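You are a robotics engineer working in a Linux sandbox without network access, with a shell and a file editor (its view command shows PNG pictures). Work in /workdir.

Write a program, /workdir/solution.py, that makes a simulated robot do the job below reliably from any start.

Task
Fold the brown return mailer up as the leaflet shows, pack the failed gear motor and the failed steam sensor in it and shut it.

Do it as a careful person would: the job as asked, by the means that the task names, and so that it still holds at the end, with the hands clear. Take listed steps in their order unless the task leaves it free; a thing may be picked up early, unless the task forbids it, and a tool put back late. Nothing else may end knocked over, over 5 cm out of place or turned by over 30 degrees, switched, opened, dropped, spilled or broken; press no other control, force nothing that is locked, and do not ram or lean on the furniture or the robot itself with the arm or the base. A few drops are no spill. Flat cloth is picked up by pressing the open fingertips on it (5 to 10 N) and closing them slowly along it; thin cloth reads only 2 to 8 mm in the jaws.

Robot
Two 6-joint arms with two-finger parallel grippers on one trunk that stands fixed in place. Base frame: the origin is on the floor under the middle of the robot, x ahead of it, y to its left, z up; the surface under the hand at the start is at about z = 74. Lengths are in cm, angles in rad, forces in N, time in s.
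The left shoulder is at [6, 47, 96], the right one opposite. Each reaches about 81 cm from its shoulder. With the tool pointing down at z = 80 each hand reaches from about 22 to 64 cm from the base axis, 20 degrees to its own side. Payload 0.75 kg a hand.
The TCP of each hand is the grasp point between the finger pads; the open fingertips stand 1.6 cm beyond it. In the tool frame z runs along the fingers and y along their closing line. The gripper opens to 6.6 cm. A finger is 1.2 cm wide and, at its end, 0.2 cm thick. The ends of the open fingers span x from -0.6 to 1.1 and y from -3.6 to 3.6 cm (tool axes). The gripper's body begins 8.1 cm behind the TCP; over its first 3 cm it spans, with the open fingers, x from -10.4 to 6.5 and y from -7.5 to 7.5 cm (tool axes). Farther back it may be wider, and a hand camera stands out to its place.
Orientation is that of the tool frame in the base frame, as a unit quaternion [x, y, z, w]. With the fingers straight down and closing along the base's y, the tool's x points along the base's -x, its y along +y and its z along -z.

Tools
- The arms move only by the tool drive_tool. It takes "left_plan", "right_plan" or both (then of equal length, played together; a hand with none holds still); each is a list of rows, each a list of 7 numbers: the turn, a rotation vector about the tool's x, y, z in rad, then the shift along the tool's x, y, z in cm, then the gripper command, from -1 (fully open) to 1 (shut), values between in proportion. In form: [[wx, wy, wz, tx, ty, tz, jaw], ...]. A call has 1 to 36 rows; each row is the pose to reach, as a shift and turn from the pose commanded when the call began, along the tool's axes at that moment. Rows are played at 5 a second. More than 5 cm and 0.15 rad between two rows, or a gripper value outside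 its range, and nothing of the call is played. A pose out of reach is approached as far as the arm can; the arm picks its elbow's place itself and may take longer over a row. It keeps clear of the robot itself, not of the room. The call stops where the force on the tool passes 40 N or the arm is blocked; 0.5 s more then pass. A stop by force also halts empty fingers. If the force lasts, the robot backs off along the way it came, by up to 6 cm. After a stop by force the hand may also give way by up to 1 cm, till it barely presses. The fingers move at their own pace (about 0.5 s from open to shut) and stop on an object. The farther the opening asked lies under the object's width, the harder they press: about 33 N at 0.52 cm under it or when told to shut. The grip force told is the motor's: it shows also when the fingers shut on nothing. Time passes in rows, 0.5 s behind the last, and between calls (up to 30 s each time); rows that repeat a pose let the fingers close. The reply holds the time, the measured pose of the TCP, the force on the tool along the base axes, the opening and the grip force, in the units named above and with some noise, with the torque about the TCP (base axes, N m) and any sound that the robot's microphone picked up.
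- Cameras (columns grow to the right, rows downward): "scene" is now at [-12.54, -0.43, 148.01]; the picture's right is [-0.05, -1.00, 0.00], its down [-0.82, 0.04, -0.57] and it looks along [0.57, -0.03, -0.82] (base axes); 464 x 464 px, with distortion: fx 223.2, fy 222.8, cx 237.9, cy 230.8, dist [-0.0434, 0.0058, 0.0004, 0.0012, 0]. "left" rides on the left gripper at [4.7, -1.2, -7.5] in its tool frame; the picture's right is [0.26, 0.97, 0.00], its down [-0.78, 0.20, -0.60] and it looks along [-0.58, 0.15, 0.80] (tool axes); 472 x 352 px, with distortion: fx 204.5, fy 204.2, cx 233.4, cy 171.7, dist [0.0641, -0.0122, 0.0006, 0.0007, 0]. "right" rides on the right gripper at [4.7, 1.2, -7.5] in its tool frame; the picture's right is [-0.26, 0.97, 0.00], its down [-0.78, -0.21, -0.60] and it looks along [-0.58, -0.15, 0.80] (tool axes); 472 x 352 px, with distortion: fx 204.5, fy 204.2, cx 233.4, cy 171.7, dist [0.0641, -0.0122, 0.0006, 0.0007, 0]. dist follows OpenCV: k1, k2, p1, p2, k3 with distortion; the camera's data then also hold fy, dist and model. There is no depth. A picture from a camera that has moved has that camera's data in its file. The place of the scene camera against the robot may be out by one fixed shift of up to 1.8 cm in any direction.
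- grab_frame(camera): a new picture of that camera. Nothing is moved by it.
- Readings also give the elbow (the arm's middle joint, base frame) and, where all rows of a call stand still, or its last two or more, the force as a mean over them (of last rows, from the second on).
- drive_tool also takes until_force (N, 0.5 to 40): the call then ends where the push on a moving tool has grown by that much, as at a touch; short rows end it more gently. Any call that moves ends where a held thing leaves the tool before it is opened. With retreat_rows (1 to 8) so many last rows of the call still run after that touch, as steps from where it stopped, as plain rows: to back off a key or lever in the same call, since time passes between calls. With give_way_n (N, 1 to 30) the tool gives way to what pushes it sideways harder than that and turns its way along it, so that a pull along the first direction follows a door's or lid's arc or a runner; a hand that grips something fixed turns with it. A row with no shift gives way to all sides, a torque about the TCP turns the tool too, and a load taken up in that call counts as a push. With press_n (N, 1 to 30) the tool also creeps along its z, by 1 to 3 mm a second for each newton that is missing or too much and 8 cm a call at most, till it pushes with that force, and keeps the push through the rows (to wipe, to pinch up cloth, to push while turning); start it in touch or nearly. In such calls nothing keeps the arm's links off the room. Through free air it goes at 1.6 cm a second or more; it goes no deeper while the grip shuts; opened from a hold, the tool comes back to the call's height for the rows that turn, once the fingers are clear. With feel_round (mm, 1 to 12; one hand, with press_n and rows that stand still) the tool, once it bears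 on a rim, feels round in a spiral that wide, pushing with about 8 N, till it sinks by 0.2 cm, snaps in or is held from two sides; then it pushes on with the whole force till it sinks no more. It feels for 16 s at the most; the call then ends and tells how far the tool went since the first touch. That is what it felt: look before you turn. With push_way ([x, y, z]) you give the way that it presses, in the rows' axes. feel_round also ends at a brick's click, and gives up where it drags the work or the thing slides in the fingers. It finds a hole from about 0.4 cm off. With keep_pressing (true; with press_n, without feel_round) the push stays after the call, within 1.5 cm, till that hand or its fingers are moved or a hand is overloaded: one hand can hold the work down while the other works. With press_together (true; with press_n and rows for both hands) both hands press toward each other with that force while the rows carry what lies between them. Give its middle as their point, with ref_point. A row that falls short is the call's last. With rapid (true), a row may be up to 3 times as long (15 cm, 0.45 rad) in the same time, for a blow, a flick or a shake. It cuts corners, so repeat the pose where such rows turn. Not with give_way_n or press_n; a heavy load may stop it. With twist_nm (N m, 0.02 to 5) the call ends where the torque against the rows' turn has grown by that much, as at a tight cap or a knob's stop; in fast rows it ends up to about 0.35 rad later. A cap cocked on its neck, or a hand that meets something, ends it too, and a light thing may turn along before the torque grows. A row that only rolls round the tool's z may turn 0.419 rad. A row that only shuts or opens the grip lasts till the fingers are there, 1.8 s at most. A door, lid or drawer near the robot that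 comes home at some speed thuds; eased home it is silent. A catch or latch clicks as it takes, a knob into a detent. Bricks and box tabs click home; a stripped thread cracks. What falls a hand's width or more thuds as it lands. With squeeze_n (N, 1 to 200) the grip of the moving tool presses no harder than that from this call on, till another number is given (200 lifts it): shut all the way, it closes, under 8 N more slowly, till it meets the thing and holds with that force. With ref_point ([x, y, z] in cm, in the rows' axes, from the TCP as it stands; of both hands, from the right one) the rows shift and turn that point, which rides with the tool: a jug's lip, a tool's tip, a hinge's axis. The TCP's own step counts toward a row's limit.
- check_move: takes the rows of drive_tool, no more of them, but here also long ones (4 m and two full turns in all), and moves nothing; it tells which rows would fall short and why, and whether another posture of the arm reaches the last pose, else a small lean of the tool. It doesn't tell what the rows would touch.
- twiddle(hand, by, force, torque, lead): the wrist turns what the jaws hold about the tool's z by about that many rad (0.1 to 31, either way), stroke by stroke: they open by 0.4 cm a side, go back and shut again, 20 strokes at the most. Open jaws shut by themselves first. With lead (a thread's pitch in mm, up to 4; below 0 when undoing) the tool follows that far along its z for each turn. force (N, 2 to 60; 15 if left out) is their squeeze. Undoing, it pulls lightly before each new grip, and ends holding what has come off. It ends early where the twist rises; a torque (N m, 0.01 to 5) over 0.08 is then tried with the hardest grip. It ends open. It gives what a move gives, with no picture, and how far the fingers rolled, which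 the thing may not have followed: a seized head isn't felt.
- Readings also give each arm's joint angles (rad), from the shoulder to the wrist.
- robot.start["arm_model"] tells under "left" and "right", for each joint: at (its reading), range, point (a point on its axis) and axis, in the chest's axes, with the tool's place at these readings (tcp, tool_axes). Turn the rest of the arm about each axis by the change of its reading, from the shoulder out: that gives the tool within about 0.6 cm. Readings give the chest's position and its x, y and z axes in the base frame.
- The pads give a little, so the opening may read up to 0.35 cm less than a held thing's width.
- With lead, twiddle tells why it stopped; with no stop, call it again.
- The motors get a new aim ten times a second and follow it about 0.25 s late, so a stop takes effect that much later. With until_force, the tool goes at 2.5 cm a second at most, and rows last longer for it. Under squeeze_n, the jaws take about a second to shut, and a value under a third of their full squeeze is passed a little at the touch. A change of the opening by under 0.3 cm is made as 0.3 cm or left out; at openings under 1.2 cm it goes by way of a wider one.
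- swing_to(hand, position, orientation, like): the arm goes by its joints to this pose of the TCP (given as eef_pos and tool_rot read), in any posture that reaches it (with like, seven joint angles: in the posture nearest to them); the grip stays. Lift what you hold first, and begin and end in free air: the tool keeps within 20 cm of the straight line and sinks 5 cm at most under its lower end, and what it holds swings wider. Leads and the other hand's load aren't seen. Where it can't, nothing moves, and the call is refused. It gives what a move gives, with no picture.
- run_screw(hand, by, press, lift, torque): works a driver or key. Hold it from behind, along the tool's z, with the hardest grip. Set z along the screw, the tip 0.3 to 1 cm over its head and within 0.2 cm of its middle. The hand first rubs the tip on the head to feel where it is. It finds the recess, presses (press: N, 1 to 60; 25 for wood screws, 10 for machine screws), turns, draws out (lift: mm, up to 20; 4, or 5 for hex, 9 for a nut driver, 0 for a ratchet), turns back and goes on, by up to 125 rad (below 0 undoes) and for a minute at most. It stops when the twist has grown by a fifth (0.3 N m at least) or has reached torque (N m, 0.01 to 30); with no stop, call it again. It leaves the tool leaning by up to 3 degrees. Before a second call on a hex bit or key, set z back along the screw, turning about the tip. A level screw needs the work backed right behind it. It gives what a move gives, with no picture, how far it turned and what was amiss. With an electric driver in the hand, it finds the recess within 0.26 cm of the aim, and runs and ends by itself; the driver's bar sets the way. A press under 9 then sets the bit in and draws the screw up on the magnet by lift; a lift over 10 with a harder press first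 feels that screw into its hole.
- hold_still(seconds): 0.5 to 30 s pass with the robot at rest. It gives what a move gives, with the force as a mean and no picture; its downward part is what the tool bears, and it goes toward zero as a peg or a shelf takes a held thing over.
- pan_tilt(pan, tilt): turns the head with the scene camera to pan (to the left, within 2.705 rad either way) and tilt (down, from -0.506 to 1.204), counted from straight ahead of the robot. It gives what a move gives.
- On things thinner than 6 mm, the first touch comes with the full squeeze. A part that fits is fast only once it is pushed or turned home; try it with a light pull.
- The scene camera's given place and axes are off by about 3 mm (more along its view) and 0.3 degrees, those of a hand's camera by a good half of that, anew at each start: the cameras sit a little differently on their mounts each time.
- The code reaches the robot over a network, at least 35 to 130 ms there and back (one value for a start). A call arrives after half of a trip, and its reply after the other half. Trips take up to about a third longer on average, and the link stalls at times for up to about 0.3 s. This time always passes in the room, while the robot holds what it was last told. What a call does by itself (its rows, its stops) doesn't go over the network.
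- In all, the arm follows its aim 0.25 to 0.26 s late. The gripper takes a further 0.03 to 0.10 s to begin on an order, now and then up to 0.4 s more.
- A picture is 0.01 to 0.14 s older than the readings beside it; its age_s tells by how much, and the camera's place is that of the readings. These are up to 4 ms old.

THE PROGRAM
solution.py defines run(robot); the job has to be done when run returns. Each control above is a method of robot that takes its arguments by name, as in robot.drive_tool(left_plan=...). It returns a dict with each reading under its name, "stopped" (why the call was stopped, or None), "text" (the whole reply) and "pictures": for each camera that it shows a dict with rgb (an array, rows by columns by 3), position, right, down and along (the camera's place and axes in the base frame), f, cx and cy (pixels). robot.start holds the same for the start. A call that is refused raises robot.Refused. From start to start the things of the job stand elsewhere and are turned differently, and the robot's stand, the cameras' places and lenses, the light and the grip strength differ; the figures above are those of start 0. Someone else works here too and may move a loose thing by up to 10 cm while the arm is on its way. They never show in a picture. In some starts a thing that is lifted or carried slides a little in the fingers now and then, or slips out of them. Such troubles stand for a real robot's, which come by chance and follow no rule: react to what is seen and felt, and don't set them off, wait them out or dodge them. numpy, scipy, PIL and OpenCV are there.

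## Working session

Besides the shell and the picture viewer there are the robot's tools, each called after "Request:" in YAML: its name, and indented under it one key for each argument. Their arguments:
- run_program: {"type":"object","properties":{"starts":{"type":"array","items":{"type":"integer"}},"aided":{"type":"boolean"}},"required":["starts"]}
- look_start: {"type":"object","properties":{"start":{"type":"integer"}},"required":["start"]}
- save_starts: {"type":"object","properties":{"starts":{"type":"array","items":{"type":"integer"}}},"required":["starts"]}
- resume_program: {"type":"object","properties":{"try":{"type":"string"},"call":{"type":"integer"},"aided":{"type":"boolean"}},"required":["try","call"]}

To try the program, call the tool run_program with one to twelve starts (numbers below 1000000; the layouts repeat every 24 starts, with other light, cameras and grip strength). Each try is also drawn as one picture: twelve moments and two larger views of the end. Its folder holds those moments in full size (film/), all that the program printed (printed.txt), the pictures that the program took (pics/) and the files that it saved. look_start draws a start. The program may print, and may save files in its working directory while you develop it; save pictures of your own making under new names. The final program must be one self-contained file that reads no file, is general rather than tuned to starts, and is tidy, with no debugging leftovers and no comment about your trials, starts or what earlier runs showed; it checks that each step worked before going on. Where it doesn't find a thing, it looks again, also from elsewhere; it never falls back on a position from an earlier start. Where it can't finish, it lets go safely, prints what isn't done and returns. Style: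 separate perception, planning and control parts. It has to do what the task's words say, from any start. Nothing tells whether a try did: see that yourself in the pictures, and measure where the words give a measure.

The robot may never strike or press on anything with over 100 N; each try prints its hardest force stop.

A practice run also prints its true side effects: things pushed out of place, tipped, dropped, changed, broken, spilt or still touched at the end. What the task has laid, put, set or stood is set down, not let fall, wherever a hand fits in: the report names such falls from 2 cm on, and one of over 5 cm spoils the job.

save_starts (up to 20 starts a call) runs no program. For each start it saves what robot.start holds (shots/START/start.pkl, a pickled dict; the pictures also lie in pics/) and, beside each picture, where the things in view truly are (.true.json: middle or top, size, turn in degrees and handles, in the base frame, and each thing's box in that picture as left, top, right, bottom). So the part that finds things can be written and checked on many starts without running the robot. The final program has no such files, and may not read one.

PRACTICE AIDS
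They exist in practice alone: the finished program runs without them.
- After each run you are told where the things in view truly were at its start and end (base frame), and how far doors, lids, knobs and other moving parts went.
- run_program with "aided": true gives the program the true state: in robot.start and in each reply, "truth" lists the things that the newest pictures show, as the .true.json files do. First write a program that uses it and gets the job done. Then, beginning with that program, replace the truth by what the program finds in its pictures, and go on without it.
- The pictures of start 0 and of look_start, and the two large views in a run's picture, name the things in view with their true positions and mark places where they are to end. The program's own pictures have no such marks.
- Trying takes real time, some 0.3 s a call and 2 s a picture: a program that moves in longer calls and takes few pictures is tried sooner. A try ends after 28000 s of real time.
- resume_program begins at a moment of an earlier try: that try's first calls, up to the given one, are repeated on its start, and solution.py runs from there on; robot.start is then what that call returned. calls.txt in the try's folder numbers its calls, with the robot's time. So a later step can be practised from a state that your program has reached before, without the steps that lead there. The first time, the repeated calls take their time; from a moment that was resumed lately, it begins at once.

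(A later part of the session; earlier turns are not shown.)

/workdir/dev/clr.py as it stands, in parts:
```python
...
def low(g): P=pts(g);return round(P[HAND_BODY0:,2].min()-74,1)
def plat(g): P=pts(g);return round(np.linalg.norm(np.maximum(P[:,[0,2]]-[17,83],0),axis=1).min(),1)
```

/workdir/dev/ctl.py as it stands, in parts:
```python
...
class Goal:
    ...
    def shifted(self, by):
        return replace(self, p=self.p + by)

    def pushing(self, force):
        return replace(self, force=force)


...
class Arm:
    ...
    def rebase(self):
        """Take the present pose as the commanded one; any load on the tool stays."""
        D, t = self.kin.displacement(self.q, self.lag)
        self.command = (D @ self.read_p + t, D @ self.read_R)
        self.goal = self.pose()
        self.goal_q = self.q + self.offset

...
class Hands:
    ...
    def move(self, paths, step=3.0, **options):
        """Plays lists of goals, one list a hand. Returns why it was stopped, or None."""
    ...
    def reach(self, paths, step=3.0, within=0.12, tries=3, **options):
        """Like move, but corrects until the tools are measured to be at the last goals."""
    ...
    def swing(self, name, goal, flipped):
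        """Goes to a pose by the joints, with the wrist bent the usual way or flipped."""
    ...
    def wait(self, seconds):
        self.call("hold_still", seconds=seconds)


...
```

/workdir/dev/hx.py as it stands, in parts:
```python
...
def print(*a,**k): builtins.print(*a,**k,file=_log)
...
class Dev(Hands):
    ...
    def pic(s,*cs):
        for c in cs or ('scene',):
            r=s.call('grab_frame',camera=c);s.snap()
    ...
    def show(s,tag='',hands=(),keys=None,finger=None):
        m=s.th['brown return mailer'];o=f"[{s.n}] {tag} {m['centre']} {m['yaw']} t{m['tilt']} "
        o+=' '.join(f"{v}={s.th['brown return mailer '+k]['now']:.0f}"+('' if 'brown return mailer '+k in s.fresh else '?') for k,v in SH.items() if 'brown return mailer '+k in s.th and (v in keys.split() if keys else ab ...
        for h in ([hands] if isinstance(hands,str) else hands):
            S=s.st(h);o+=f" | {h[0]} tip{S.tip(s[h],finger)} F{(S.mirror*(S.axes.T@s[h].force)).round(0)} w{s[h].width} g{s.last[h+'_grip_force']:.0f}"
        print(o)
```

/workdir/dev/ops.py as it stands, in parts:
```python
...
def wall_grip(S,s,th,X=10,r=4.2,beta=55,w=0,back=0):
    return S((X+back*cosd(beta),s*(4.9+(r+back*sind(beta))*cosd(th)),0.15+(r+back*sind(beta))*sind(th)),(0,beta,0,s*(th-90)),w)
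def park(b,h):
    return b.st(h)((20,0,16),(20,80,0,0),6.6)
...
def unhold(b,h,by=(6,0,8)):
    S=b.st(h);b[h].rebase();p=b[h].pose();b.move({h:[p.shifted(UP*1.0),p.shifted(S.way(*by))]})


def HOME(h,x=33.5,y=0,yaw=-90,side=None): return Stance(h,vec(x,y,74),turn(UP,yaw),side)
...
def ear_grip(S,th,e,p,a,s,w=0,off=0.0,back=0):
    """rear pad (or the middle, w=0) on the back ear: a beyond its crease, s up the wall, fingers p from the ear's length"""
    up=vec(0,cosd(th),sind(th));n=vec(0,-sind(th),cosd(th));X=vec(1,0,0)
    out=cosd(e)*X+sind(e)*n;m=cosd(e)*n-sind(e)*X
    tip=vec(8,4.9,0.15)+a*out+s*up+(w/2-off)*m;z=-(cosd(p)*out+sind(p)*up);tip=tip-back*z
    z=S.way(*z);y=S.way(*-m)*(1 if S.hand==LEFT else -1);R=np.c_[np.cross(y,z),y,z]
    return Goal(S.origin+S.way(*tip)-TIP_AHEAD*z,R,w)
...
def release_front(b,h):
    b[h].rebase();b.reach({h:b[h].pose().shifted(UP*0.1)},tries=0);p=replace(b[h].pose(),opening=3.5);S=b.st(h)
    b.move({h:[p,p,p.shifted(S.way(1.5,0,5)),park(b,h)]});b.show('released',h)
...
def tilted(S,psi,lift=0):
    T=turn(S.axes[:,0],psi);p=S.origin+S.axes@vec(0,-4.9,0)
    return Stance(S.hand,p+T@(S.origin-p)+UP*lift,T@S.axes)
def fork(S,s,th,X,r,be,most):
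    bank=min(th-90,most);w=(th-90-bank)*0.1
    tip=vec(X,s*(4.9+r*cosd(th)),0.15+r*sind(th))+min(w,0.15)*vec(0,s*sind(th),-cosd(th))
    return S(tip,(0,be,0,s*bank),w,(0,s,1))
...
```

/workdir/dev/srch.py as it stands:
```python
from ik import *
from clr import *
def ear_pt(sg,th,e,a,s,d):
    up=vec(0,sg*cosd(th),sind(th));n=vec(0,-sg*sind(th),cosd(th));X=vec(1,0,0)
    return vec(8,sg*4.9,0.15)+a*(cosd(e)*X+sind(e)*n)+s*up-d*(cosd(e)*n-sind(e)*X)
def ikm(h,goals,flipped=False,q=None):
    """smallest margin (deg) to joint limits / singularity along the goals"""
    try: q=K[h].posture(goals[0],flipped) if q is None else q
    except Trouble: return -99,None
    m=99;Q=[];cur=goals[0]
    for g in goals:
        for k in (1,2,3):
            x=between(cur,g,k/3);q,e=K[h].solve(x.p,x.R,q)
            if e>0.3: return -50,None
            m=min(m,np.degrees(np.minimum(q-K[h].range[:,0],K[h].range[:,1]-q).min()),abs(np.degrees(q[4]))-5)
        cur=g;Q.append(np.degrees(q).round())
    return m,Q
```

```bash
cd /workdir; cat dev/fit1.py; sed -n 1,198p dev/lib.py | head -120
```

```text
from lib import *
from fit0 import samples,moved
from scipy.ndimage import map_coordinates
half=[(1.1,-10.7),(8,-10.65),(10,-10.3),(12.4,-8.9),(12.4,-5.4),None,(12.5,-5),(14.05,-5),None,(14.1,-4.65),(20.35,-4.35),(20.35,-1),None,(20.35,1),(20.35,4.35),(14.1,4.65),None,(14.05,5),(12.5,5),None,(12.4,5.4),(12.4,8.9),(10,10.3),(8.5,10.45),None,(8.3,11.25),(9.2,11.8),(10,12.5),(11,13.7),(11.85,15),(11.85,17.9),(7.2,19.5),None,(6.6,20.5),(6.6,23.4),(6.2,24.5),(5,25.3),None,(5,25.35),(0,25.35)]
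P0,N0=samples(half)
def edges(cc,g,P,N,r):
    H,W=g.shape;d=P-cc['position'];ok=d@cc['along']>0.5*np.linalg.norm(d,axis=1)
    u=project(cc,P);T=np.cross(N,[0,0,1]);t=project(cc,P+0.05*T)-u;n=np.c_[t[:,1],-t[:,0]];n/=np.linalg.norm(n,axis=1)[:,None];n*=np.sign(((project(cc,P+0.05*N)-u)*n).sum(1))[:,None]
    ok&=(u[:,0]>4)&(u[:,0]<W-5)&(u[:,1]>4)&(u[:,1]<H-5)
    s=np.arange(-r-3,r+3.01,0.5);q=u[:,None]+n[:,None]*s[None,:,None];v=map_coordinates(g,[q[...,1],q[...,0]],order=1,mode='nearest')
    gr=v[:,4:-8]-v[:,8:-4];k=gr.argmax(1);i=np.arange(len(k));kk=np.clip(k,1,gr.shape[1]-2)
    a,b,cx=gr[i,kk-1],gr[i,kk],gr[i,kk+1];off=s[6:-6][kk]+0.5*np.clip(0.5*(a-cx)/np.minimum(a-2*b+cx,-1e-6),-1,1)
    ok&=(b>15)&(v[i,kk+12]>28)&(v[i,kk]>70)
    return ok,u,n,off
def campose(K,c,q,dq,m):
    p0,R0=K.fk(q);p1,R1=K.fk(q+dq);D=R1@R0.T;pos=p1+D@(c['position']-p0)+R1@m[:3];D=R1@Rot.from_rotvec(m[3:]).as_matrix()@R0.T
    return dict(c,position=pos,**{k:D@c[k] for k in('right','down','along')})
def grav(K,q):
    p,R,P,Ax=K.fk(q,True)
    M=[(1.5,(P[1]+P[2])/2),(1.2,(P[2]+P[4])/2),(0.4,P[4]),(0.9,p-13*R[:,2])];first=[1,2,3,5]
    t=np.zeros(6)
    for (m,c),f in zip(M,first):
        for j in range(f+1):t[j]+=Ax[j]@np.cross((c-P[j])/100,[0,0,-9.81*m])
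    return t
if __name__=='__main__':
    B={23:(35.1,-1.9,-82),1:(35.2,-6.2,-109),2:(39.8,-1.9,-121)};ALL={}
    for st in B:
        S,s0=pickle.load(open(f'/workdir/runs/028_start{st}/views.pkl','rb'));K={h:Kin(s0['arm_model'][h]) for h in('left','right')};V=[]
        for h,c,r in S:
            c={k:np.array(v) if k!='rgb' else v for k,v in c.items()};im=c['rgb'].astype('f');V.append((h,c,np.array(r[h+'_joint angles'])[Kin.J],cv2.GaussianBlur(im[:,:,0]-0.3*im[:,:,2],(0,0),0.8)))
        sig=np.r_[[0.05,0.05,0.006],np.tile(np.r_[[0.03]*6,[0.15]*3,[0.003]*3],2)];x=np.zeros(27)
        def cam(x,v):
            o=3 if v[0]=='left' else 15;return campose(K[v[0]],v[1],v[2],x[o:o+6],x[o+6:o+12])
        def pts(x):
            R=rot([0,0,1],B[st][2]+np.degrees(x[2]));return P0@R.T+[B[st][0]+x[0],B[st][1]+x[1],74],N0@R.T
        for r in(24,20,16,12,8,6,5,4):
            P,N=pts(x);Js=[];os=[];ids=[]
            for i,v in enumerate(V):
                ok,u,n,off=edges(cam(x,v),v[3],P,N,r);J=np.zeros((ok.sum(),27));o=3 if v[0]=='left' else 15
                if not ok.any():continue
                for j in [0,1,2,*range(o,o+12)]:
                    y=x.copy();y[j]+=1e-4;J[:,j]=((project(cam(y,v),pts(y)[0][ok])-u[ok])*n[ok]).sum(1)/1e-4
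                Js.append(J);os.append(off[ok]);ids+=[i]*ok.sum()
            J=np.vstack(Js);o=np.concatenate(os);dx=np.zeros(27);Pr=np.diag(1/sig**2)
            for sc in(r,r/2,r/3):
                w=0.05/(1+((o-J@dx)/sc)**2)**2;dx=np.linalg.solve(J.T@(J*w[:,None])+Pr,J.T@(w*o)-Pr@x)
            x+=dx
        res=o-J@dx;ids=np.array(ids)
        print(st,x[:3],'L',np.degrees(x[3:9]),x[9:12],'R',np.degrees(x[15:21]),x[21:24]);print('  med res',np.array([np.median(np.abs(res[ids==i])) for i in range(32)]))
        # per view residual pose
        P,N=pts(x);out=[]
        for i,v in enumerate(V):
            c=cam(x,v);y=np.zeros(6)
            for r in(6,4,3,3):
                cc=moved(c,y);ok,u,n,off=edges(cc,v[3],P,N,r);J=np.stack([((project(moved(c,y+e*1e-3),P)-u)*n).sum(1)/1e-3 for e in np.eye(6)],1)[ok];o=off[ok];dx=np.zeros(6);Pr=np.diag(1/A(.5,.5,.5,.03,.03,.03)**2)
                for sc in(r,r/2,0.8):
                    w=1/(1+((o-J@dx)/sc)**2)**2;dx=np.linalg.solve(J.T@(J*w[:,None])+Pr,J.T@(w*o)-Pr@y)
                y+=dx
            tip=K[v[0]].fk(v[2]);tip=tip[0]+1.6*tip[1][:,2];dt=y[:3]+np.cross(y[3:],tip-c['position'])
            out.append(np.r_[dt,np.degrees(y[3:]),np.median(np.abs(o-J@dx))])
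            ALL[st,i]=(v[0],v[1],v[2],moved(c,y),J.T@(J*w[:,None]),K[v[0]])
        out=np.array(out);print('  per-view rms L',np.sqrt((out[::2]**2).mean(0)),'R',np.sqrt((out[1::2]**2).mean(0)))
    pickle.dump(ALL,open('/workdir/tmp/all.pkl','wb'))
import numpy as np, cv2, pickle, builtins
_log=open('log.txt','a',buffering=1) if 'runs' in __import__('os').getcwd() else None
def print(*a,**k): builtins.print(*a,**k,file=_log)
from scipy.spatial.transform import Rotation as Rot
np.set_printoptions(precision=2,suppress=True,linewidth=200)
A=lambda *a: np.array(a,float)
def unit(v): v=np.asarray(v,float); return v/np.linalg.norm(v)
def frame(z, x=None, y=None):
    z=unit(z)
    if x is None:
        x=np.cross(y,z)
    x=np.array(x,float);x=unit(x-z*(x@z))
    return np.column_stack([x,np.cross(z,x),z])
def rot(axis,deg): return Rot.from_rotvec(unit(axis)*np.radians(deg)).as_matrix()
def rv(R): return Rot.from_matrix(R).as_rotvec()
def rod(a,t):
    K=np.array([[0,-a[2],a[1]],[a[2],0,-a[0]],[-a[1],a[0],0]]);return np.eye(3)+np.sin(t)*K+(1-np.cos(t))*K@K
class Kin:
    J=[0,1,3,4,5,6]
    def __init__(s,m):
        s.at=np.array(m['at'])[s.J];s.rng=np.array(m['range'])[s.J];s.pt=np.array(m['point'])[s.J]+[0,0,96];s.ax=np.array([unit(m['axis'][j]) for j in s.J])
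        s.tcp=np.array(m['tcp'])+[0,0,96];s.R=Rot.from_matrix(np.array(m['tool_axes']).T).as_matrix()
    def fk(s,q,full=False):
        R=np.eye(3);t=np.zeros(3);P=[];Ax=[]
        for i in range(6):
            P.append(R@s.pt[i]+t);Ax.append(R@s.ax[i])
            Ri=rod(s.ax[i],q[i]-s.at[i]);t=t+R@(s.pt[i]-Ri@s.pt[i]);R=R@Ri
        p=R@s.tcp+t
        return (p,R@s.R,np.array(P),np.array(Ax)) if full else (p,R@s.R)
    def jac(s,q):
        p,R,P,Ax=s.fk(q,True);return np.vstack([np.cross(Ax,p-P).T,Ax.T])
    def ik(s,p,R,q,n=60):
        q=np.array(q,float)
        for _ in range(n):
            p0,R0,P,Ax=s.fk(q,True);e=np.r_[p-p0,20*rv(R@R0.T)]
            if np.linalg.norm(e)<1e-2:break
            J=np.vstack([np.cross(Ax,p0-P).T,20*Ax.T])
            d=np.linalg.solve(J.T@J+0.5*np.eye(6),J.T@e);d*=min(1,0.3/np.abs(d).max())
            q=np.clip(q+d,s.rng[:,0],s.rng[:,1])
        return q,np.linalg.norm(e)
def project(cam,P):
    d=np.atleast_2d(P)-cam['position'];z=d@cam['along'];x=d@cam['right']/z;y=d@cam['down']/z
    k1,k2,p1,p2,k3=cam['dist'];r=x*x+y*y;g=1+k1*r+k2*r*r+k3*r**3
    return np.c_[cam['cx']+cam['f']*(x*g+2*p1*x*y+p2*(r+2*x*x)),cam['cy']+cam['fy']*(y*g+p1*(r+2*y*y)+2*p2*x*y)]
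def rays(cam,uv):
    K=np.array([[cam['f'],0,cam['cx']],[0,cam['fy'],cam['cy']],[0,0,1]])
    n=cv2.undistortPointsIter(np.asarray(uv,float).reshape(-1,1,2),K,np.array(cam['dist'],float),None,None,(3,30,1e-6)).reshape(-1,2)
    return n[:,:1]*cam['right']+n[:,1:]*cam['down']+np.array(cam['along'])
SH={'front wall':'F','back wall':'B','lid':'L','tuck flap':'T','left front ear':'lfe','right front ear':'rfe','left back ear':'lbe','right back ear':'rbe',
 'left outer wall':'lo','left wall top':'lt','left inner wall':'li','right outer wall':'ro','right wall top':'rt','right inner wall':'ri','left lid wing':'lw','right lid wing':'rw'}
KP=A(60,240,210,30,100,15);LAG=A(1.5,11,7.5,2,4,1)*1e-3
DRY=False;PLAT_X=17.8;PLAT_Z=84
def _box(x,y,z,d=1.5):
    g=[np.linspace(a,b,max(2,int(abs(b-a)/d)+1)) for a,b in(x,y,z)];G=np.stack(np.meshgrid(*g,indexing='ij'),-1)
    m=np.ones(G.shape[:3],bool);m[1:-1,1:-1,1:-1]=False;return G[m]
BODY=np.vstack([_box((-2.3,2.5),(-7.7,7.7),(-10.2,-7.6)),_box((4,6.5),(-2,2),(-9.3,-7)),_box((-10.8,-6),(-2.2,2.2),(-14,-9.8)),_box((-4,2),(-2,2),(-14,-10)),_box((-2.8,2.8),(-2.8,2.8),(-23,-14))])
FING=np.array([(x*(0.6+0.35*min(d,6.3))+0.25,0.1+y*(0.1+0.42*min(d,6.2)),1.6-d) for d in np.arange(0,9.1,1) for x in(-1,0,1) for y in(0,1)])
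HAND_BODY0=2*len(FING)
def hand_pts(jaw):
    w=(1-jaw)*3.3/2;f=FING+[0,w,0];return np.vstack([f,f*[1,-1,1],BODY])
class Bot:
    def __init__(s,robot,cmd=None):
        s.r=robot;s.last=robot.start;s.n=0
        s.cmd={h:s.pose(h) for h in('left','right')} if cmd is None else cmd
        s.jaw={h:(1.0 if s.last[h+'_gripper_width']<0.2 else 1-s.last[h+'_gripper_width']/3.3) for h in('left','right')}
        s.jaw={h:float(np.clip(v,-1,1)) for h,v in s.jaw.items()}
        s.th={};s.rec=[];s.note(s.last);s.hist=[]
        am=robot.start.get('arm_model') or pickle.load(open('/workdir/shots/23/start.pkl','rb'))['arm_model']
        s.K={h:Kin(am[h]) for h in s.cmd};s.des={};s.q={};s.lag={}
        for h in s.K: s.sync(h)
    def pose(s,h): return np.array(s.last[h+'_eef_pos']),Rot.from_quat(s.last[h+'_tool_rot']).as_matrix()
    def note(s,r):
        s.fresh={}
        for t in r.get('truth') or []:
            s.fresh[t['name']]=s.th[t['name']]=t
    def call(s,name,**k):
        r=getattr(s.r,name)(**k);s.n+=1;s.note(r)
        if 'left_eef_pos' in r:s.last=r
        ex=[l for l in r['text'].split('\n') if not l.startswith(('time','left_','right_','chest','head pan','left joints','right joints','taken','stops so far'))]
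        if ex:print('  !!',s.n,ex)
        s.rec.append((name,k,{a:v for a,v in r.items() if a not in('pictures','text')}))
        return r
    def pic(s,c='scene'):
        return s.call('grab_frame',camera=c)['pictures'][c]
    def box(s):
        m=s.th['brown return mailer'];a=np.radians(m['yaw']);c=np.array(m['centre'],float);c[2]=74
        return c,np.array([[np.cos(a),-np.sin(a),0],[np.sin(a),np.cos(a),0],[0,0,1]])
    def angles(s):
        o=' '.join(f"{v}={s.fresh['brown return mailer '+k]['now']:.1f}" for k,v in SH.items() if 'brown return mailer '+k in s.fresh)
        m=s.fresh.get('brown return mailer')
        return (f"{m['centre']} {m['yaw']} t{m['tilt']} " if m else '')+o
    def show(s,tag='',hands=('left','right')):
        o=f"[{s.n}] {tag} t={s.last['time']}"
        for h in hands:
            p,R=s.pose(h);o+=f" | {h[0]} p{p} e{p-s.des[h][0]} F{np.array(s.last[h+'_force']).round(0)} w{s.last[h+'_gripper_width']}"
        print(o,'|',s.angles())
    def check(s,h,p,R,jaw,q):
        s.now=getattr(s,'now',{});P=p+hand_pts(jaw)@R.T;s.now[h]=P;m=[]
        if ((P[:,0]<PLAT_X)&(P[:,2]<PLAT_Z)).any():m.append('platform')
        if P[HAND_BODY0:,2].min()<74.3:m.append('table')
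        o='left' if h=='right' else 'right'
        if o in s.now:
            d=np.linalg.norm(P[:,None]-s.now[o][None],axis=2).min()
            if d<1.5:m.append(f'hands{d:.0f}')
        if abs(q[4])<0.15:m.append('wrist singular')
        k=(s.n,h,tuple(m))
        if m and k!=getattr(s,'_k',{}).get(h):builtins.print('   CHECK call',s.n+1,h,m,p,q)
        s._k={**getattr(s,'_k',{}),h:k}
    def sync(s,h):
        s.cmd[h]=s.pose(h);s.des[h]=(*s.pose(h),s.jaw[h],np.zeros(3));s.q[h]=np.array(s.last[h+'_joint angles'])[Kin.J];s.lag[h]=np.zeros(6)
    def adopt(s,h):
        p,R=s.pose(h);q=np.array(s.last[h+'_joint angles'])[Kin.J];dx=s.K[h].jac(q)@s.lag[h]
        s.cmd[h]=(p+dx[:3],Rot.from_rotvec(dx[3:]).as_matrix()@R);s.des[h]=(p,R,s.jaw[h],np.zeros(3));s.q[h]=q
    def servo(s,tol=0.15,n=3,**k):
        H=[h for h in('left','right') if h in k];T={h:(k[h] if isinstance(k[h],tuple) else k[h][-1]) for h in H}
        for h in H:s.adopt(h)
        s.go(**k)
        for i in range(n):
            bad={h:T[h] for h in H if np.linalg.norm(s.pose(h)[0]-T[h][0])>tol or np.linalg.norm(rv(s.pose(h)[1].T@T[h][1]))>0.03}
            if not bad:break
```

View /workdir/start0/pics/000_scene.png

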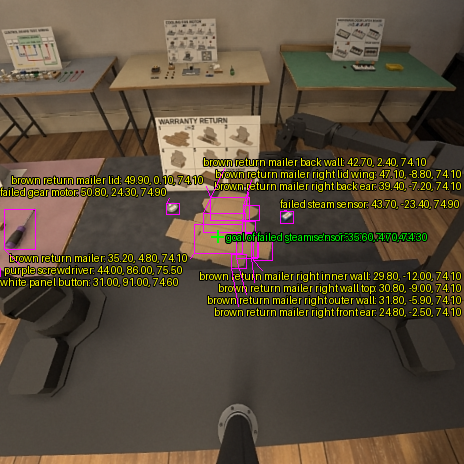

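```bash
cd /workdir; cat >> dev/ops.py <<'EOF'
def front_fold(b,h):
    o=OTHER[h];X,r,be=b.mem['front']
    unhold(b,o);b.move({o:park(b,o)});b.show('alone',h)
    G=lambda th:fork(HOME(h,np.interp(th,(85,125),(35,33.2))),-1,th,X,r,be,46)
    b[h].rebase();b.move({h:b[h].goal.shifted(UP*0.8)});b.reach({h:G(80).shifted(UP*0.9)},tries=1,within=0.2);b.show('home',h);th=80
    for a in(95,115,130,144):
        b.move({h:[G(x).pushing(DN*8) for x in np.linspace(th,a,int(a-th)//4+1)[1:]]});th=a;b.show(f'fold {a}',h)
    b.wait(20);b.show('held',h)
    b.move({h:[G(x).pushing(DN*(x-86)/8) for x in np.linspace(140,86,14)]});b.show('back',h)
EOF
W= dev/pre 043 22
```

```text
   swing left [ 48.   6. 112.   1.  53. -13.] [  13.   57.   60. -120. -101.  124.] box [32.  7. 86.] [ 59.  20. 100.]
Traceback (most recent call last):
  File "/workdir/dev/dry.py", line 62, in <module>
    runpy.run_path('/workdir/solution.py')['run'](f);print('time',f.r['time'])
    ~~~~~~~~~~~~~~~~~~~~~~~~~~~~~~~~~~~~~~~~~~~~~^^^
  File "/workdir/solution.py", line 6, in run
    front_fold(b,R_);back_wall(b,L)
                     ~~~~~~~~~^^^^^
  File "/workdir/dev/ops.py", line 355, in back_wall
    b.reach({h:W(24,4,6.6,X=15)},tries=1,within=0.3);b.pic('scene',h);b.reach({h:W(24,4,6.6)},tries=1,within=0.2);b.show('around',h)
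                                                                      ~~~~~~~^^^^^^^^^^^^^^^^^^^^^^^^^^^^^^^^^^^^
  File "/workdir/dev/hx.py", line 52, in f
    try:r=getattr(Hands,name)(s,*a,**k)
          ~~~~~~~~~~~~~~~~~~~^^^^^^^^^^
  File "/workdir/dev/ctl.py", line 216, in reach
    stopped = self.move(paths, step, **options)
  File "/workdir/dev/hx.py", line 52, in f
    try:r=getattr(Hands,name)(s,*a,**k)
          ~~~~~~~~~~~~~~~~~~~^^^^^^^^^^
  File "/workdir/dev/ctl.py", line 196, in move
    rows[name] += [(*self[name].command_for(goal), goal.opening) for goal in goals]
                     ~~~~~~~~~~~~~~~~~~~~~~^^^^^^
  File "/workdir/dev/ctl.py", line 149, in command_for
    raise Trouble(f"the {self.name} hand cannot reach {goal.p.round(1)}")
ctl.Trouble: the left hand cannot reach [48.8 13.3 81. ]
```

```bash
cd /workdir; cat dev/ik.py; cat > tmp/s1.py <<'EOF'
import sys;sys.path.insert(0,'/workdir/dev')
from srch import *
from ops import *
import itertools
out=[]
for x,y,yaw,be,psi,fl in itertools.product((38,),(-6,0,6),(-110,-90,-70),(25,40,55),(28,),(False,True)):
    H=lambda h,x=x:HOME(h,x,y,yaw)
    W=lambda psi,th,w=0,X=6.3:wall_grip(tilted(H(L),psi),1,th,X,5.0,be,w)
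    G=[W(psi,4,6.6,15),W(psi,4,6.6),W(psi/2,28),W(0,56),W(0,75),W(0,92)]+[fork(H(L),1,t,6.3,5,be,45) for t in(105,115,125,135,143)]
    m,Q=ikm(L,G,fl)
    F=lambda psi:wall_grip(tilted(H(R_),psi),-1,86,2.8,3.9,78)
    m2,_=ikm(R_,[F(0),F(psi+7)])
    out.append((round(m),round(m2),x,y,yaw,be,fl,plat(F(psi+7)),low(G[1]),None if Q is None else (Q[1],Q[-1])))
for o in sorted(out,key=lambda o:-o[0])[:14]:print(*o)
EOF
cd tmp; time python s1.py
```

```text
from ops import *
m=pickle.load(open('/workdir/shots/23/start.pkl','rb'))['arm_model']
K={h:Kinematics(m[h],vec(0,0,96)) for h in SIDE}
def free(h):
    k=copy.deepcopy(K[h]);k.range[3]=k.range[5]=(-9,9);k.range[4]=(-3,3);return k
KF={h:free(h) for h in SIDE}
def scan(h,goals,tag=''):
    q=vec(-0.75*SIDE[h]*(-1 if 0 else 1)*-1,0.3,1.4,0,1.4,-0.75*SIDE[h]*-1) if 0 else vec(-0.78*SIDE[h]*-1,0.3,1.4,0,1.4,0.78*SIDE[h])
    q=vec(0.76,0.3,1.4,0,1.4,0.76);p,R,_=KF[h].chain(q);cur=Goal(p,R,0);out=[]
    for g in goals:
        for k in range(1,11):
            x=between(cur,g,k/10);q,e=KF[h].solve(x.p,x.R,q)
        cur=g;out.append(f"{np.degrees(q).round().astype(int)}"+(f'!{e:.0f}' if e>0.5 else ''))
    print(tag,h,' '.join(out))
def ST(h,x=36,y=0,yaw=-90): return Stance(h,vec(x,y,74),turn(UP,yaw))
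24 14 38 6 -70 25 True 2.3 1.7 (array([ 17.,  46., 107., -83., -72.,  89.]), array([ 46.,  44., 135.,  -5., -71., -48.]))
23 9 38 0 -70 25 True 2.3 1.7 (array([ 25.,  47., 101., -77., -67.,  92.]), array([ 54.,  45., 125.,   3., -63., -48.]))
23 14 38 6 -70 40 True 2.3 3.0 (array([  17.,   47.,   95., -102.,  -74.,  105.]), array([ 55.,  37., 134.,  18., -54., -56.]))
20 2 38 -6 -70 25 True 2.3 1.7 (array([ 32.,  50.,  94., -73., -62.,  95.]), array([ 60.,  47., 115.,  10., -55., -51.]))
18 9 38 0 -70 40 True 2.3 3.0 (array([ 24.,  49.,  89., -98., -70., 109.]), array([ 61.,  39., 123.,  27., -47., -62.]))
13 24 38 6 -90 25 True 0.0 1.7 (array([  18.,   57.,   77., -102.,  -84.,  106.]), array([ 30.,  45., 126., -44., -66., -41.]))
11 2 38 -6 -70 40 True 2.3 3.0 (array([ 30.,  53.,  80., -95., -66., 115.]), array([ 66.,  43., 111.,  37., -41., -70.]))
9 24 38 0 -90 25 True 0.0 1.7 (array([ 24.,  61.,  69., -99., -80., 112.]), array([ 39.,  46., 118., -37., -60., -38.]))
8 24 38 6 -90 40 True 0.0 3.0 (array([  19.,   62.,   60., -115.,  -92.,  119.]), array([ 38.,  38., 130., -24., -52., -47.]))
4 18 38 -6 -90 25 True 0.0 1.7 (array([ 30.,  66.,  57., -97., -76., 119.]), array([ 46.,  49., 109., -31., -53., -36.]))
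4 2 38 -6 -70 55 False 2.3 4.1 (array([ 30.,  59.,  61.,  67.,  77., -48.]), array([  70.,   43.,  102., -103.,   36.,   76.]))
2 24 38 0 -90 40 True 0.0 3.0 (array([  25.,   68.,   48., -112.,  -90.,  127.]), array([ 47.,  40., 122., -16., -45., -47.]))
0 14 38 6 -70 55 True 2.3 4.1 (array([  18.,   51.,   80., -117.,  -82.,  119.]), array([ 62.,  33., 128.,  49., -41., -78.]))
-3 9 38 0 -70 55 False 2.3 4.1 (array([ 25.,  54.,  73.,  66.,  79., -56.]), array([  67.,   37.,  116., -117.,   38.,   90.]))
real	0m4.669s
user	0m4.793s
sys	0m0.056s
```

```bash
cd /workdir; cat >> dev/ops.py <<'EOF'
def back_wall(b,h):
    o=OTHER[h];X,r,be=b.mem['front'];x=38;H=lambda h,x=x:HOME(h,x,5,-73)
    F=lambda psi,x=x,lift=0:wall_grip(tilted(H(o,x),psi,lift),-1,86,X,r,be)
    W=lambda psi,th,w=0,x=x,X=6.3:wall_grip(tilted(H(h,x),psi),1,th,X,5.0,38,w)
    b.move({o:[F(8,36,0.3),F(20,37,0.3),F(31,x,0.3)]});b.reach({o:F(31)},tries=1,within=0.2);b.show('tilted',o)
    b.swing(h,W(24,6,6.6,X=19).shifted(UP*6),True);b.show('swung',h)
    b.reach({h:W(24,4,6.6,X=15)},tries=1,within=0.3);b.pic('scene',h);b.reach({h:W(24,4,6.6)},tries=1,within=0.2);b.show('around',h)
    b.move({h:[W(24,4)]*3});b.show('pinch',h)
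    for a,c in((20,14),(13,28),(6,42),(0,56)):
        b.move({h:W(a,c),o:F(a+1).pushing(DN*3)},step=0.7);b.show(f'flatten {a} {c}',(h,o))
    b.move({h:[W(0,th).pushing(DN*5) for th in(68,80,92)],o:F(0).pushing(DN*2)},step=0.7);b.show('upright',(h,o))
    b.move({h:W(0,92).pushing(DN*12)})
    release_front(b,o);b.show('alone',h);S=H(h);th=92
    for a in(115,130,145):
        b.move({h:[fork(S,1,t,6.3,5.0,38,45).pushing(DN*8) for t in np.linspace(th,a,int(a-th)//4+1)[1:]]});th=a;b.show(f'fold {a}',h)
    b.wait(20);b.pic('scene');b.show('held',h)
    b.move({h:[fork(S,1,t,6.3,5.0,38,45).pushing(DN*(t-86)/8) for t in np.linspace(141,86,14)]});b.show('back',h)
    b.mem['grip']=W(0,86)
EOF
W= dev/pre 043 22
```

```text
   swing left [ 48.   6. 112.   1.  53. -13.] [   3.   36.  107. -114.  -84.  104.] box [32. 18. 87.] [55. 27. 93.]
   CHECK call 51 left ['table'] [34.96 12.79 76.48] [ 0.91  0.67  2.33  0.12 -0.93 -0.9 ]
   CHECK call 54 left ['table'] [34.85 12.33 77.03] [ 0.92  0.66  2.33  0.13 -0.94 -0.9 ]
time 79.40000000000002
```

```bash
cd /workdir; sed -i 's/5.0,38,45)/5.0,38,38)/g' dev/ops.py; W= dev/pre 043 22
```

```text
   swing left [ 48.   6. 112.   1.  53. -13.] [   3.   36.  107. -114.  -84.  104.] box [32. 18. 87.] [55. 27. 93.]
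   CHECK call 51 left ['table'] [34.36 12.68 76.  ] [ 0.89  0.65  2.33  0.04 -0.85 -0.77]
time 79.40000000000002
```

Request:
resume_program:
  try: "043_start23"
  call: 22
  aided: true

```text
start 23: the program ran to its end; ended at 129 s after 35 calls; force stops 0; side effects: none; picture: runs/066_start23/film.png
truly, at the start (base frame, cm): brown return mailer middle [35.1, -1.9, 74.1], turned -82.0 degrees; failed gear motor middle [39.5, 29.3, 74.9], turned -104.0 degrees; brown return mailer inside top [35.5, -1.9, 74.3], turned -82.0 degrees; failed steam sensor middle [30.6, -28.9, 74.9], turned -89.0 degrees; brown return mailer right inner wall middle [37.6, -19.4, 74.1], turned to -0.0 degrees (shut 90.0, open 0.0); brown return mailer right wall top middle [37.2, -16.2, 74.1], turned to -0.0 degrees (shut 90.0, open 0.0); brown return mailer right outer wall middle [36.7, -13.0, 74.1], turned to -0.0 degrees (shut 90.0, open 0.0); brown return mailer right front ear middle [29.0, -13.0, 74.1], turned to -0.0 degrees (shut 90.0, open 0.0); brown return mailer right back ear middle [44.1, -10.8, 74.1], turned to 0.0 degrees (shut 90.0, open 0.0); brown return mailer left inner wall middle [32.6, 15.5, 74.1], turned to -0.0 degrees (shut 90.0, open 0.0); brown return mailer left wall top middle [33.0, 12.4, 74.1], turned to -0.0 degrees (shut 90.0, open 0.0); brown return mailer left outer wall middle [33.5, 9.2, 74.1], turned to -0.0 degrees (shut 90.0, open 0.0); brown return mailer left front ear middle [26.1, 7.0, 74.1], turned to -0.0 degrees (shut 90.0, open 0.0); brown return mailer left back ear middle [41.2, 9.2, 74.1], turned to 0.0 degrees (shut 90.0, open 0.0); brown return mailer right lid wing middle [51.7, -8.9, 74.1],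 turned to 0.0 degrees (shut 90.0, open 0.0); brown return mailer front wall middle [27.4, -3.0, 74.1], turned to 0.0 degrees (shut 90.0, open 0.0)
truly, at the end (base frame, cm): brown return mailer middle [37.5, 5.3, 74.2], turned -73.0 degrees; failed gear motor middle [39.5, 29.3, 74.9], turned -104.0 degrees; brown return mailer inside top [37.9, 5.4, 74.3], turned -73.0 degrees; failed steam sensor middle [30.6, -28.9, 74.9], turned -89.0 degrees; brown return mailer left back ear middle [41.8, 17.2, 74.2], turned to 0.7 degrees (shut 90.0, open 0.0); brown return mailer left outer wall middle [34.1, 16.0, 74.2], turned to 0.0 degrees (shut 90.0, open 0.0); brown return mailer back wall middle [45.0, 7.6, 74.2], turned to -0.0 degrees (shut 90.0, open 0.0); brown return mailer left wall top middle [33.2, 19.1, 74.2], turned to 0.0 degrees (shut 90.0, open 0.0); brown return mailer left lid wing middle [49.5, 18.8, 74.2], turned to 0.4 degrees (shut 90.0, open 0.0); brown return mailer left front ear middle [29.2, 13.3, 76.8], turned to -1.5 degrees (shut 90.0, open 0.0); brown return mailer left inner wall middle [32.2, 22.1, 74.2], turned to 0.1 degrees (shut 90.0, open 0.0); brown return mailer lid middle [52.2, 9.9, 74.2], turned to 0.1 degrees (shut 90.0, open 0.0); brown return mailer front wall middle [32.2, 3.6, 76.9], turned to 76.8 degrees (shut 90.0, open 0.0); brown return mailer right inner wall middle [42.7, -11.5, 74.2], turned to 0.0 degrees (shut 90.0, open 0.0); brown return mailer right back ear middle [47.8, -2.1, 74.2], turned to 0.1 degrees (shut 90.0, open 0.0); brown return mailer right wall top middle [41.8, -8.5, 74.2], turned to 0.0 degrees (shut 90.0, open 0.0)
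truly, parts that move: brown return mailer right inner wall turns from 90 (shut) to 0 (open) degrees: -0 at the start, -0 to -0 on the way, 0 at the end; brown return mailer right wall top turns from 90 (shut) to 0 (open) degrees: -0 at the start, -0 to -0 on the way, 0 at the end; brown return mailer right outer wall turns from 90 (shut) to 0 (open) degrees: -0 at the start, -0 to 0.3 on the way, -0 at the end; brown return mailer right front ear turns from 90 (shut) to 0 (open) degrees: -0 at the start, -1.6 to -0 on the way, -1.3 at the end; brown return mailer right back ear turns from 90 (shut) to 0 (open) degrees: 0 at the start, 0 to 0.1 on the way, 0.1 at the end; brown return mailer left inner wall turns from 90 (shut) to 0 (open) degrees: -0 at the start, -0 to 0.1 on the way, 0.1 at the end; brown return mailer left wall top turns from 90 (shut) to 0 (open) degrees: -0 at the start, -0 to -0 on the way, 0 at the end; brown return mailer left outer wall turns from 90 (shut) to 0 (open) degrees: -0 at the start, -0.1 to 0.8 on the way, 0 at the end
```

```bash
cd /workdir; dev/lg
```

```text
/workdir/runs/066_start23
snap (41.0, (37.45, 1.57, 75.75), (31.42, -6.77, 80.1)) (41.0, (37.46, 1.58, 75.76), (31.4, -6.77, 80.1)) 22
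[24] alone [36.2, -2.0, 74.2] -80.0 t1 F=83 | r tip[ 2.85 -5.3   4.65] F[-3.  1. -0.] w0.22 g33
[27] home [35.4, -0.2, 74.7] -91.0 t5 F=74 B=3 | r tip[ 2.92 -5.79  5.45] F[ 7. -3.  2.] w0.22 g33
[28] fold 95 [35.1, -0.3, 74.1] -91.0 t0 F=93 | r tip[ 2.93 -4.65  4.53] F[ 6. -4. 13.] w0.26 g33
[29] fold 115 [35.1, -0.3, 74.1] -91.0 t0 F=111 | r tip[ 2.89 -3.35  4.27] F[ 0.  1. 12.] w0.26 g33
[30] fold 130 [35.1, -0.3, 74.1] -91.0 t0 F=127 | r tip[ 2.88 -2.29  3.69] F[-1.  2. 13.] w0.26 g33
[31] fold 144 [34.9, -0.5, 74.1] -91.0 t0 F=135 | r tip[ 2.96 -3.25  1.55] F[  9. -10.   8.] w0.81 g3
[32] held [34.9, -0.4, 74.1] -91.0 t0 F=136 lfe=-2 rfe=-2 | r tip[ 3.04 -3.17  1.49] F[ 3. -4.  7.] w0.81 g3
[33] back [34.8, 0.0, 75.6] -91.0 t6 F=81 B=2 lfe=-1 rfe=-1 | r tip[ 3.2  -5.    4.08] F[-8.  4. -5.] w0.18 g33
[35] tilted [36.6, 4.8, 75.8] -72.0 t2 F=53 lfe=-1 rfe=-1 | r tip[ 3.08 -6.13  3.64] F[-5.  5. -4.] w0.18 g33
[36] swung [36.5, 4.8, 75.8] -72.0 t2 F=53 lfe=-1 rfe=-1 | l tip[18.61  9.86 12.24] F[ 1. -4.  2.] w6.59 g0
[42] around [36.5, 4.8, 75.9] -72.0 t2 F=53 lfe=-1? rfe=-1 | l tip[ 5.9  10.2   6.51] F[ 1. -5.  4.] w6.59 g0
[43] pinch [36.5, 4.8, 75.9] -72.0 t2 F=53 lfe=-1? rfe=-1 | l tip[ 5.97 10.13  6.54] F[ 3. -4.  4.] w0.0 g23
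[44] flatten 20 14 [36.8, 4.7, 75.7] -72.0 t4 F=61 lfe=-1? rfe=-1 | l tip[6.28 9.87 5.93] F[-5.  6. -6.] w0.0 g24 | r tip[ 3.03 -5.8   3.9 ] F[ 6. -5.  2.] w0.18 g33
[45] flatten 13 28 [36.9, 4.8, 75.8] -72.0 t4 F=68 lfe=-1? rfe=-1 | l tip[6.25 9.69 5.36] F[-3.  5. -6.] w0.0 g24 | r tip[ 3.05 -5.55  4.11] F[ 6. -6.  2.] w0.18 g33
[46] flatten 6 42 [37.3, 4.9, 75.8] -73.0 t4 F=75 lfe=-1? rfe=-1 | l tip[6.5  9.01 4.58] F[-3.  6. -5.] w0.0 g24 | r tip[ 3.1  -5.33  4.17] F[ 5. -6.  2.] w0.18 g33
[47] flatten 0 56 [37.5, 5.0, 75.9] -73.0 t5 F=80 lfe=-1? rfe=-1 | l tip[6.42 8.27 4.03] F[-4.  6. -6.] w0.0 g24 | r tip[ 3.06 -5.07  4.25] F[ 5. -7.  1.] w0.18 g33
[48] upright [37.5, 5.1, 76.0] -73.0 t6 F=80 lfe=-1? rfe=-1 | l tip[6.76 4.87 4.19] F[-4.  3. -6.] w0.0 g24 | r tip[ 3.06 -5.02  4.52] F[ 5. -7.  1.] w0.18 g33
[51] released [37.5, 5.3, 74.2] -73.0 t0 F=80 lfe=-1? rfe=-1 | r tip[20.28  0.24 15.65] F[ 0.  1. -4.] w6.59 g0
[51] alone [37.5, 5.3, 74.2] -73.0 t0 F=80 lfe=-1? rfe=-1 | l tip[6.96 4.79 3.85] F[-2.  2. -2.] w0.0 g24
[52] fold 115 [37.5, 5.3, 74.2] -73.0 t0 F=80 lfe=-1? rfe=-1 | l tip[6.83 3.06 3.44] F[-1.  1.  2.] w0.0 g24
[53] fold 130 [37.5, 5.3, 74.2] -73.0 t0 F=80 lfe=-1? rfe=-1 | l tip[6.95 2.13 2.79] F[-0. -0.  3.] w0.18 g0
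[54] fold 145 [37.5, 5.3, 74.2] -73.0 t0 F=77 lfe=-1? rfe=-1 | l tip[6.86 0.8  1.47] F[-1.  1.  4.] w1.74 g0
[56] held [37.5, 5.3, 74.2] -73.0 t0 F=77 lfe=-2 rfe=-1 | l tip[6.9  0.76 1.44] F[-1.  2.  4.] w1.7 g0
[57] back [37.5, 5.3, 74.2] -73.0 t0 F=77 lfe=-2 rfe=-1? | l tip[6.05 5.79 5.17] F[ 4. -4.  2.] w0.0 g26
```

```bash
cd /workdir; cat >> dev/ops.py <<'EOF'
def e_of(th): return np.interp(th,(0,20,90,143),(35,30,6,-14))
def ear_pinch(S,th,w=0,p=30,a=0.5,s=3.6,e=None,back=0):
    return ear_grip(S,th,e_of(th) if e is None else e,p,a,s,w,w/2,back)
def propped(S,lift):
    """front hinge lifted, flap's end on the table"""
    return tilted(S,-np.degrees(lift/30.2),lift)
EOF
cat > tmp/s1.py <<'EOF'
import sys;sys.path.insert(0,'/workdir/dev')
from srch import *
from ops import *
import itertools
out=[]
for x,y,yaw,be in itertools.product((34,36),(-8,-4,0),(-115,-100,-85),(65,78)):
    G=[wall_grip(HOME(R_,x,y,yaw),-1,th,2.8,4.2,be) for th in(80,100,120,135,147)]
    m,Q=ikm(R_,G);out.append((round(m),x,y,yaw,be,plat(G[0]),low(G[-1]),None if Q is None else (Q[0],Q[-1])))
for o in sorted(out,key=lambda o:-o[0])[:12]:print(*o)
out=[]
for x,y,yaw,p,fl in itertools.product((35,38),(-5,0,5),(-100,-85,-70),(20,32),(False,True)):
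    S=HOME(L,x,y,yaw);P=propped(S,4.8)
    G=[ear_pinch(P,0,4,p).shifted(S.way(7,0,0)),ear_pinch(P,0,4,p),ear_pinch(propped(S,2),20,0,p)]+[ear_pinch(S,t,0,p) for t in(40,60,80,100,115,130,145)]
    m,Q=ikm(L,G,fl)
    F=wall_grip(propped(HOME(R_,x,y,yaw),4.8),-1,72,2.8,4.2,78)
    m2,_=ikm(R_,[F])
    out.append((round(m),round(m2),x,y,yaw,p,fl,plat(F),[float(low(g)) for g in G[1:]],None if Q is None else (Q[1],Q[-1])))
for o in sorted(out,key=lambda o:-o[0])[:14]:print(*o)
EOF
cd tmp; time python s1.py
```

```text
19 34 -8 -115 78 2.4 0.6 (array([ 66.,  26., 109., -18.,  34.,  13.]), array([ 33.,  51.,  87.,  56.,  77., -57.]))
17 34 0 -115 65 1.1 -0.1 (array([ 70.,  32., 102., -28.,  24.,  26.]), array([ 39.,  52.,  86.,  72.,  66., -59.]))
17 36 -8 -115 78 3.5 0.6 (array([ 63.,  27., 106., -17.,  35.,  10.]), array([ 31.,  53.,  81.,  54.,  80., -55.]))
16 34 -4 -115 78 2.4 0.6 (array([ 68.,  31.,  99., -17.,  39.,  14.]), array([ 37.,  54.,  80.,  57.,  77., -52.]))
16 36 0 -115 65 2.4 -0.1 (array([ 67.,  33., 100., -25.,  24.,  21.]), array([ 38.,  54.,  81.,  69.,  68., -57.]))
13 36 -4 -115 65 2.4 -0.1 (array([ 65.,  28., 109., -28.,  19.,  23.]), array([ 34.,  51.,  89.,  68.,  69., -62.]))
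13 36 -4 -115 78 3.5 0.6 (array([ 65.,  33.,  97., -16.,  40.,  10.]), array([ 35.,  57.,  74.,  56.,  80., -50.]))
12 34 -8 -100 78 2.6 0.6 (array([ 62.,  24., 114., -12.,  29.,  -9.]), array([ 34.,  58.,  72.,  46.,  90., -57.]))
12 34 -4 -115 65 1.1 -0.1 (array([ 68.,  27., 111., -32.,  20.,  29.]), array([ 35.,  49.,  93.,  71.,  67., -64.]))
12 34 0 -115 78 2.4 0.6 (array([ 70.,  37.,  88., -15.,  44.,  14.]), array([ 40.,  58.,  71.,  58.,  78., -46.]))
10 34 0 -100 65 1.6 -0.1 (array([ 65.,  29., 107.,  -9.,  17.,  -9.]), array([ 39.,  60.,  69.,  60.,  80., -55.]))
9 34 -8 -85 65 3.5 -0.1 (array([ 53.,  20., 125.,  45.,  14., -86.]), array([ 33.,  60.,  69.,  47.,  94., -64.]))
27 37 35 5 -70 20 True 9.7 [0.5, 1.1, 0.6, 1.1, 0.5, 0.2, -0.0, -0.4, -1.5] (array([ 19.,  43., 109., -96., -61., 145.]), array([ 41.,  41., 139., -19., -68., -59.]))
25 38 35 0 -70 20 True 9.7 [0.5, 1.1, 0.6, 1.1, 0.5, 0.2, -0.0, -0.4, -1.5] (array([ 25.,  45., 104., -92., -57., 149.]), array([ 49.,  42., 132., -12., -61., -58.]))
24 34 38 5 -70 20 True 11.6 [0.5, 1.1, 0.6, 1.1, 0.5, 0.2, -0.0, -0.4, -1.5] (array([  17.,   46.,  102., -100.,  -62.,  150.]), array([ 37.,  42., 134., -24., -64., -58.]))
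21 34 35 -5 -70 20 True 9.7 [0.5, 1.1, 0.6, 1.1, 0.5, 0.2, -0.0, -0.4, -1.5] (array([ 31.,  47.,  98., -90., -54., 154.]), array([ 55.,  43., 124.,  -6., -54., -58.]))
21 40 38 0 -70 20 True 11.6 [0.5, 1.1, 0.6, 1.1, 0.5, 0.2, -0.0, -0.4, -1.5] (array([ 24.,  48.,  97., -96., -59., 154.]), array([ 45.,  42., 128., -17., -58., -56.]))
20 37 35 5 -70 32 True 9.7 [-0.5, 1.4, 1.7, 3.1, 2.7, 2.3, 2.0, 1.1, -0.4] (array([  17.,   50.,   97., -106.,  -72.,  153.]), array([ 51.,  37., 140.,   2., -58., -65.]))
18 38 35 0 -70 32 True 9.7 [-0.5, 1.4, 1.7, 3.1, 2.7, 2.3, 2.0, 1.1, -0.4] (array([  23.,   52.,   93., -102.,  -70.,  157.]), array([ 57.,  38., 132.,   9., -51., -66.]))
18 36 35 5 -85 20 True 8.4 [0.5, 1.1, 0.6, 1.1, 0.5, 0.2, -0.0, -0.4, -1.5] (array([  19.,   52.,   87., -113.,  -72.,  157.]), array([ 29.,  42., 129., -50., -62., -52.]))
17 34 38 5 -70 32 True 11.6 [-0.5, 1.4, 1.7, 3.1, 2.7, 2.3, 2.0, 1.1, -0.4] (array([  16.,   53.,   89., -108.,  -75.,  157.]), array([ 46.,  37., 136.,  -3., -55., -64.]))
16 36 38 -5 -70 20 True 11.6 [0.5, 1.1, 0.6, 1.1, 0.5, 0.2, -0.0, -0.4, -1.5] (array([ 29.,  50.,  91., -94., -56., 159.]), array([ 51.,  44., 120., -12., -52., -56.]))
14 34 35 -5 -70 32 True 9.7 [-0.5, 1.4, 1.7, 3.1, 2.7, 2.3, 2.0, 1.1, -0.4] (array([  29.,   54.,   86., -100.,  -67.,  161.]), array([ 62.,  40., 122.,  16., -45., -70.]))
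14 38 35 0 -85 20 True 8.4 [0.5, 1.1, 0.6, 1.1, 0.5, 0.2, -0.0, -0.4, -1.5] (array([  25.,   54.,   81., -110.,  -69.,  161.]), array([ 37.,  43., 124., -43., -58., -50.]))
14 40 38 0 -70 32 True 11.6 [-0.5, 1.4, 1.7, 3.1, 2.7, 2.3, 2.0, 1.1, -0.4] (array([  22.,   55.,   85., -105.,  -72.,  161.]), array([ 52.,  39., 128.,   4., -49., -65.]))
14 33 38 5 -85 20 True 10.3 [0.5, 1.1, 0.6, 1.1, 0.5, 0.2, -0.0, -0.4, -1.5] (array([  18.,   55.,   78., -115.,  -74.,  161.]), array([ 26.,  43., 124., -54., -59., -48.]))
real	0m8.736s
user	0m8.707s
sys	0m0.080s
```

```bash
cd /workdir; cat >> dev/ops.py <<'EOF'
def e_of(th): return np.interp(th,(0,20,90,143),(40,33,5,-22))
def front_fold(b,h):
    o=OTHER[h];X,r,be=b.mem['front']
    unhold(b,o);b.move({o:park(b,o)});b.show('alone',h)
    G=lambda th:wall_grip(HOME(h,35,-6,-110),-1,th,X,r,be)
    b[h].rebase();b.move({h:b[h].goal.shifted(UP*0.8)});b.reach({h:G(82).shifted(UP*0.9)},tries=1,within=0.2);b.show('home',h);th=82
    for a in(115,135,146):
        b.move({h:[G(x).pushing(DN*8) for x in np.linspace(th,a,int(a-th)//4+1)[1:]]});th=a;b.show(f'fold {a}',h)
    b.wait(15);b.show('held',h)
    b.move({h:[G(x).pushing(DN*(x-86)/8) for x in np.linspace(140,86,14)]});b.show('back',h)
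def back_wall(b,h):
    o=OTHER[h];X,r,be=b.mem['front'];H=lambda h:HOME(h,35,2,-72);S=H(h)
    F=lambda lift,th:wall_grip(propped(H(o),lift),-1,th,X,r,be)
    W=lambda lift,th,w=0,**k:ear_pinch(propped(S,lift),th,w,28,**k)
    b.move({o:[b[o].goal.shifted(UP),F(1.5,82),F(4.8,74)]});b.reach({o:F(4.8,74)},tries=1,within=0.2);b.show('propped',o)
    b.swing(h,W(4.8,0,4).shifted(S.way(9,0,7)),True);b.show('swung',h)
    b.reach({h:W(4.8,0,4).shifted(S.way(7,0,0.2))},tries=1,within=0.3);b.pic('scene',h);b.reach({h:W(4.8,0,4)},tries=1,within=0.2);b.show('around',h)
    b.move({h:[W(4.8,0)]*3});b.show('pinch',h)
    for l,c in((3,15),(1.2,30),(0,45)):
        b.move({h:W(l,c),o:F(l,80)},step=0.7);b.show(f'flatten {l} {c}',(h,o))
    b.move({h:W(0,60).pushing(DN*2)});release_front(b,o);b.show('alone',h);th=60
    for a in(90,115,130,145):
        b.move({h:[W(0,t).pushing(DN*4) for t in np.linspace(th,a,int(a-th)//4+1)[1:]]});th=a;b.show(f'fold {a}',h)
    b.wait(15);b.pic('scene');b.show('held',h)
    b.move({h:[W(0,t).pushing(DN*(t-86)/15) for t in np.linspace(141,84,14)]});b.show('back',h)
    b.move({h:[W(0,84,2)]*2+[W(0,84,2,back=7)]});b.pic('scene');b.show('free',h)
EOF
W= dev/pre 043 22
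```

```text
   CHECK call 29 right ['table'] [34.14 -9.98 76.57] [ 0.58  0.98  1.34  0.91  1.45 -0.91]
   swing left [ 48.   6. 112.   1.  53. -13.] [  13.   32.  110. -117.  -73.  161.] box [32. 16. 84.] [52. 23. 92.]
   CHECK call 49 left ['table'] [32.37 11.95 76.2 ] [ 0.84  0.62  2.34 -0.25 -0.79 -1.04]
time 81.89999999999999
```

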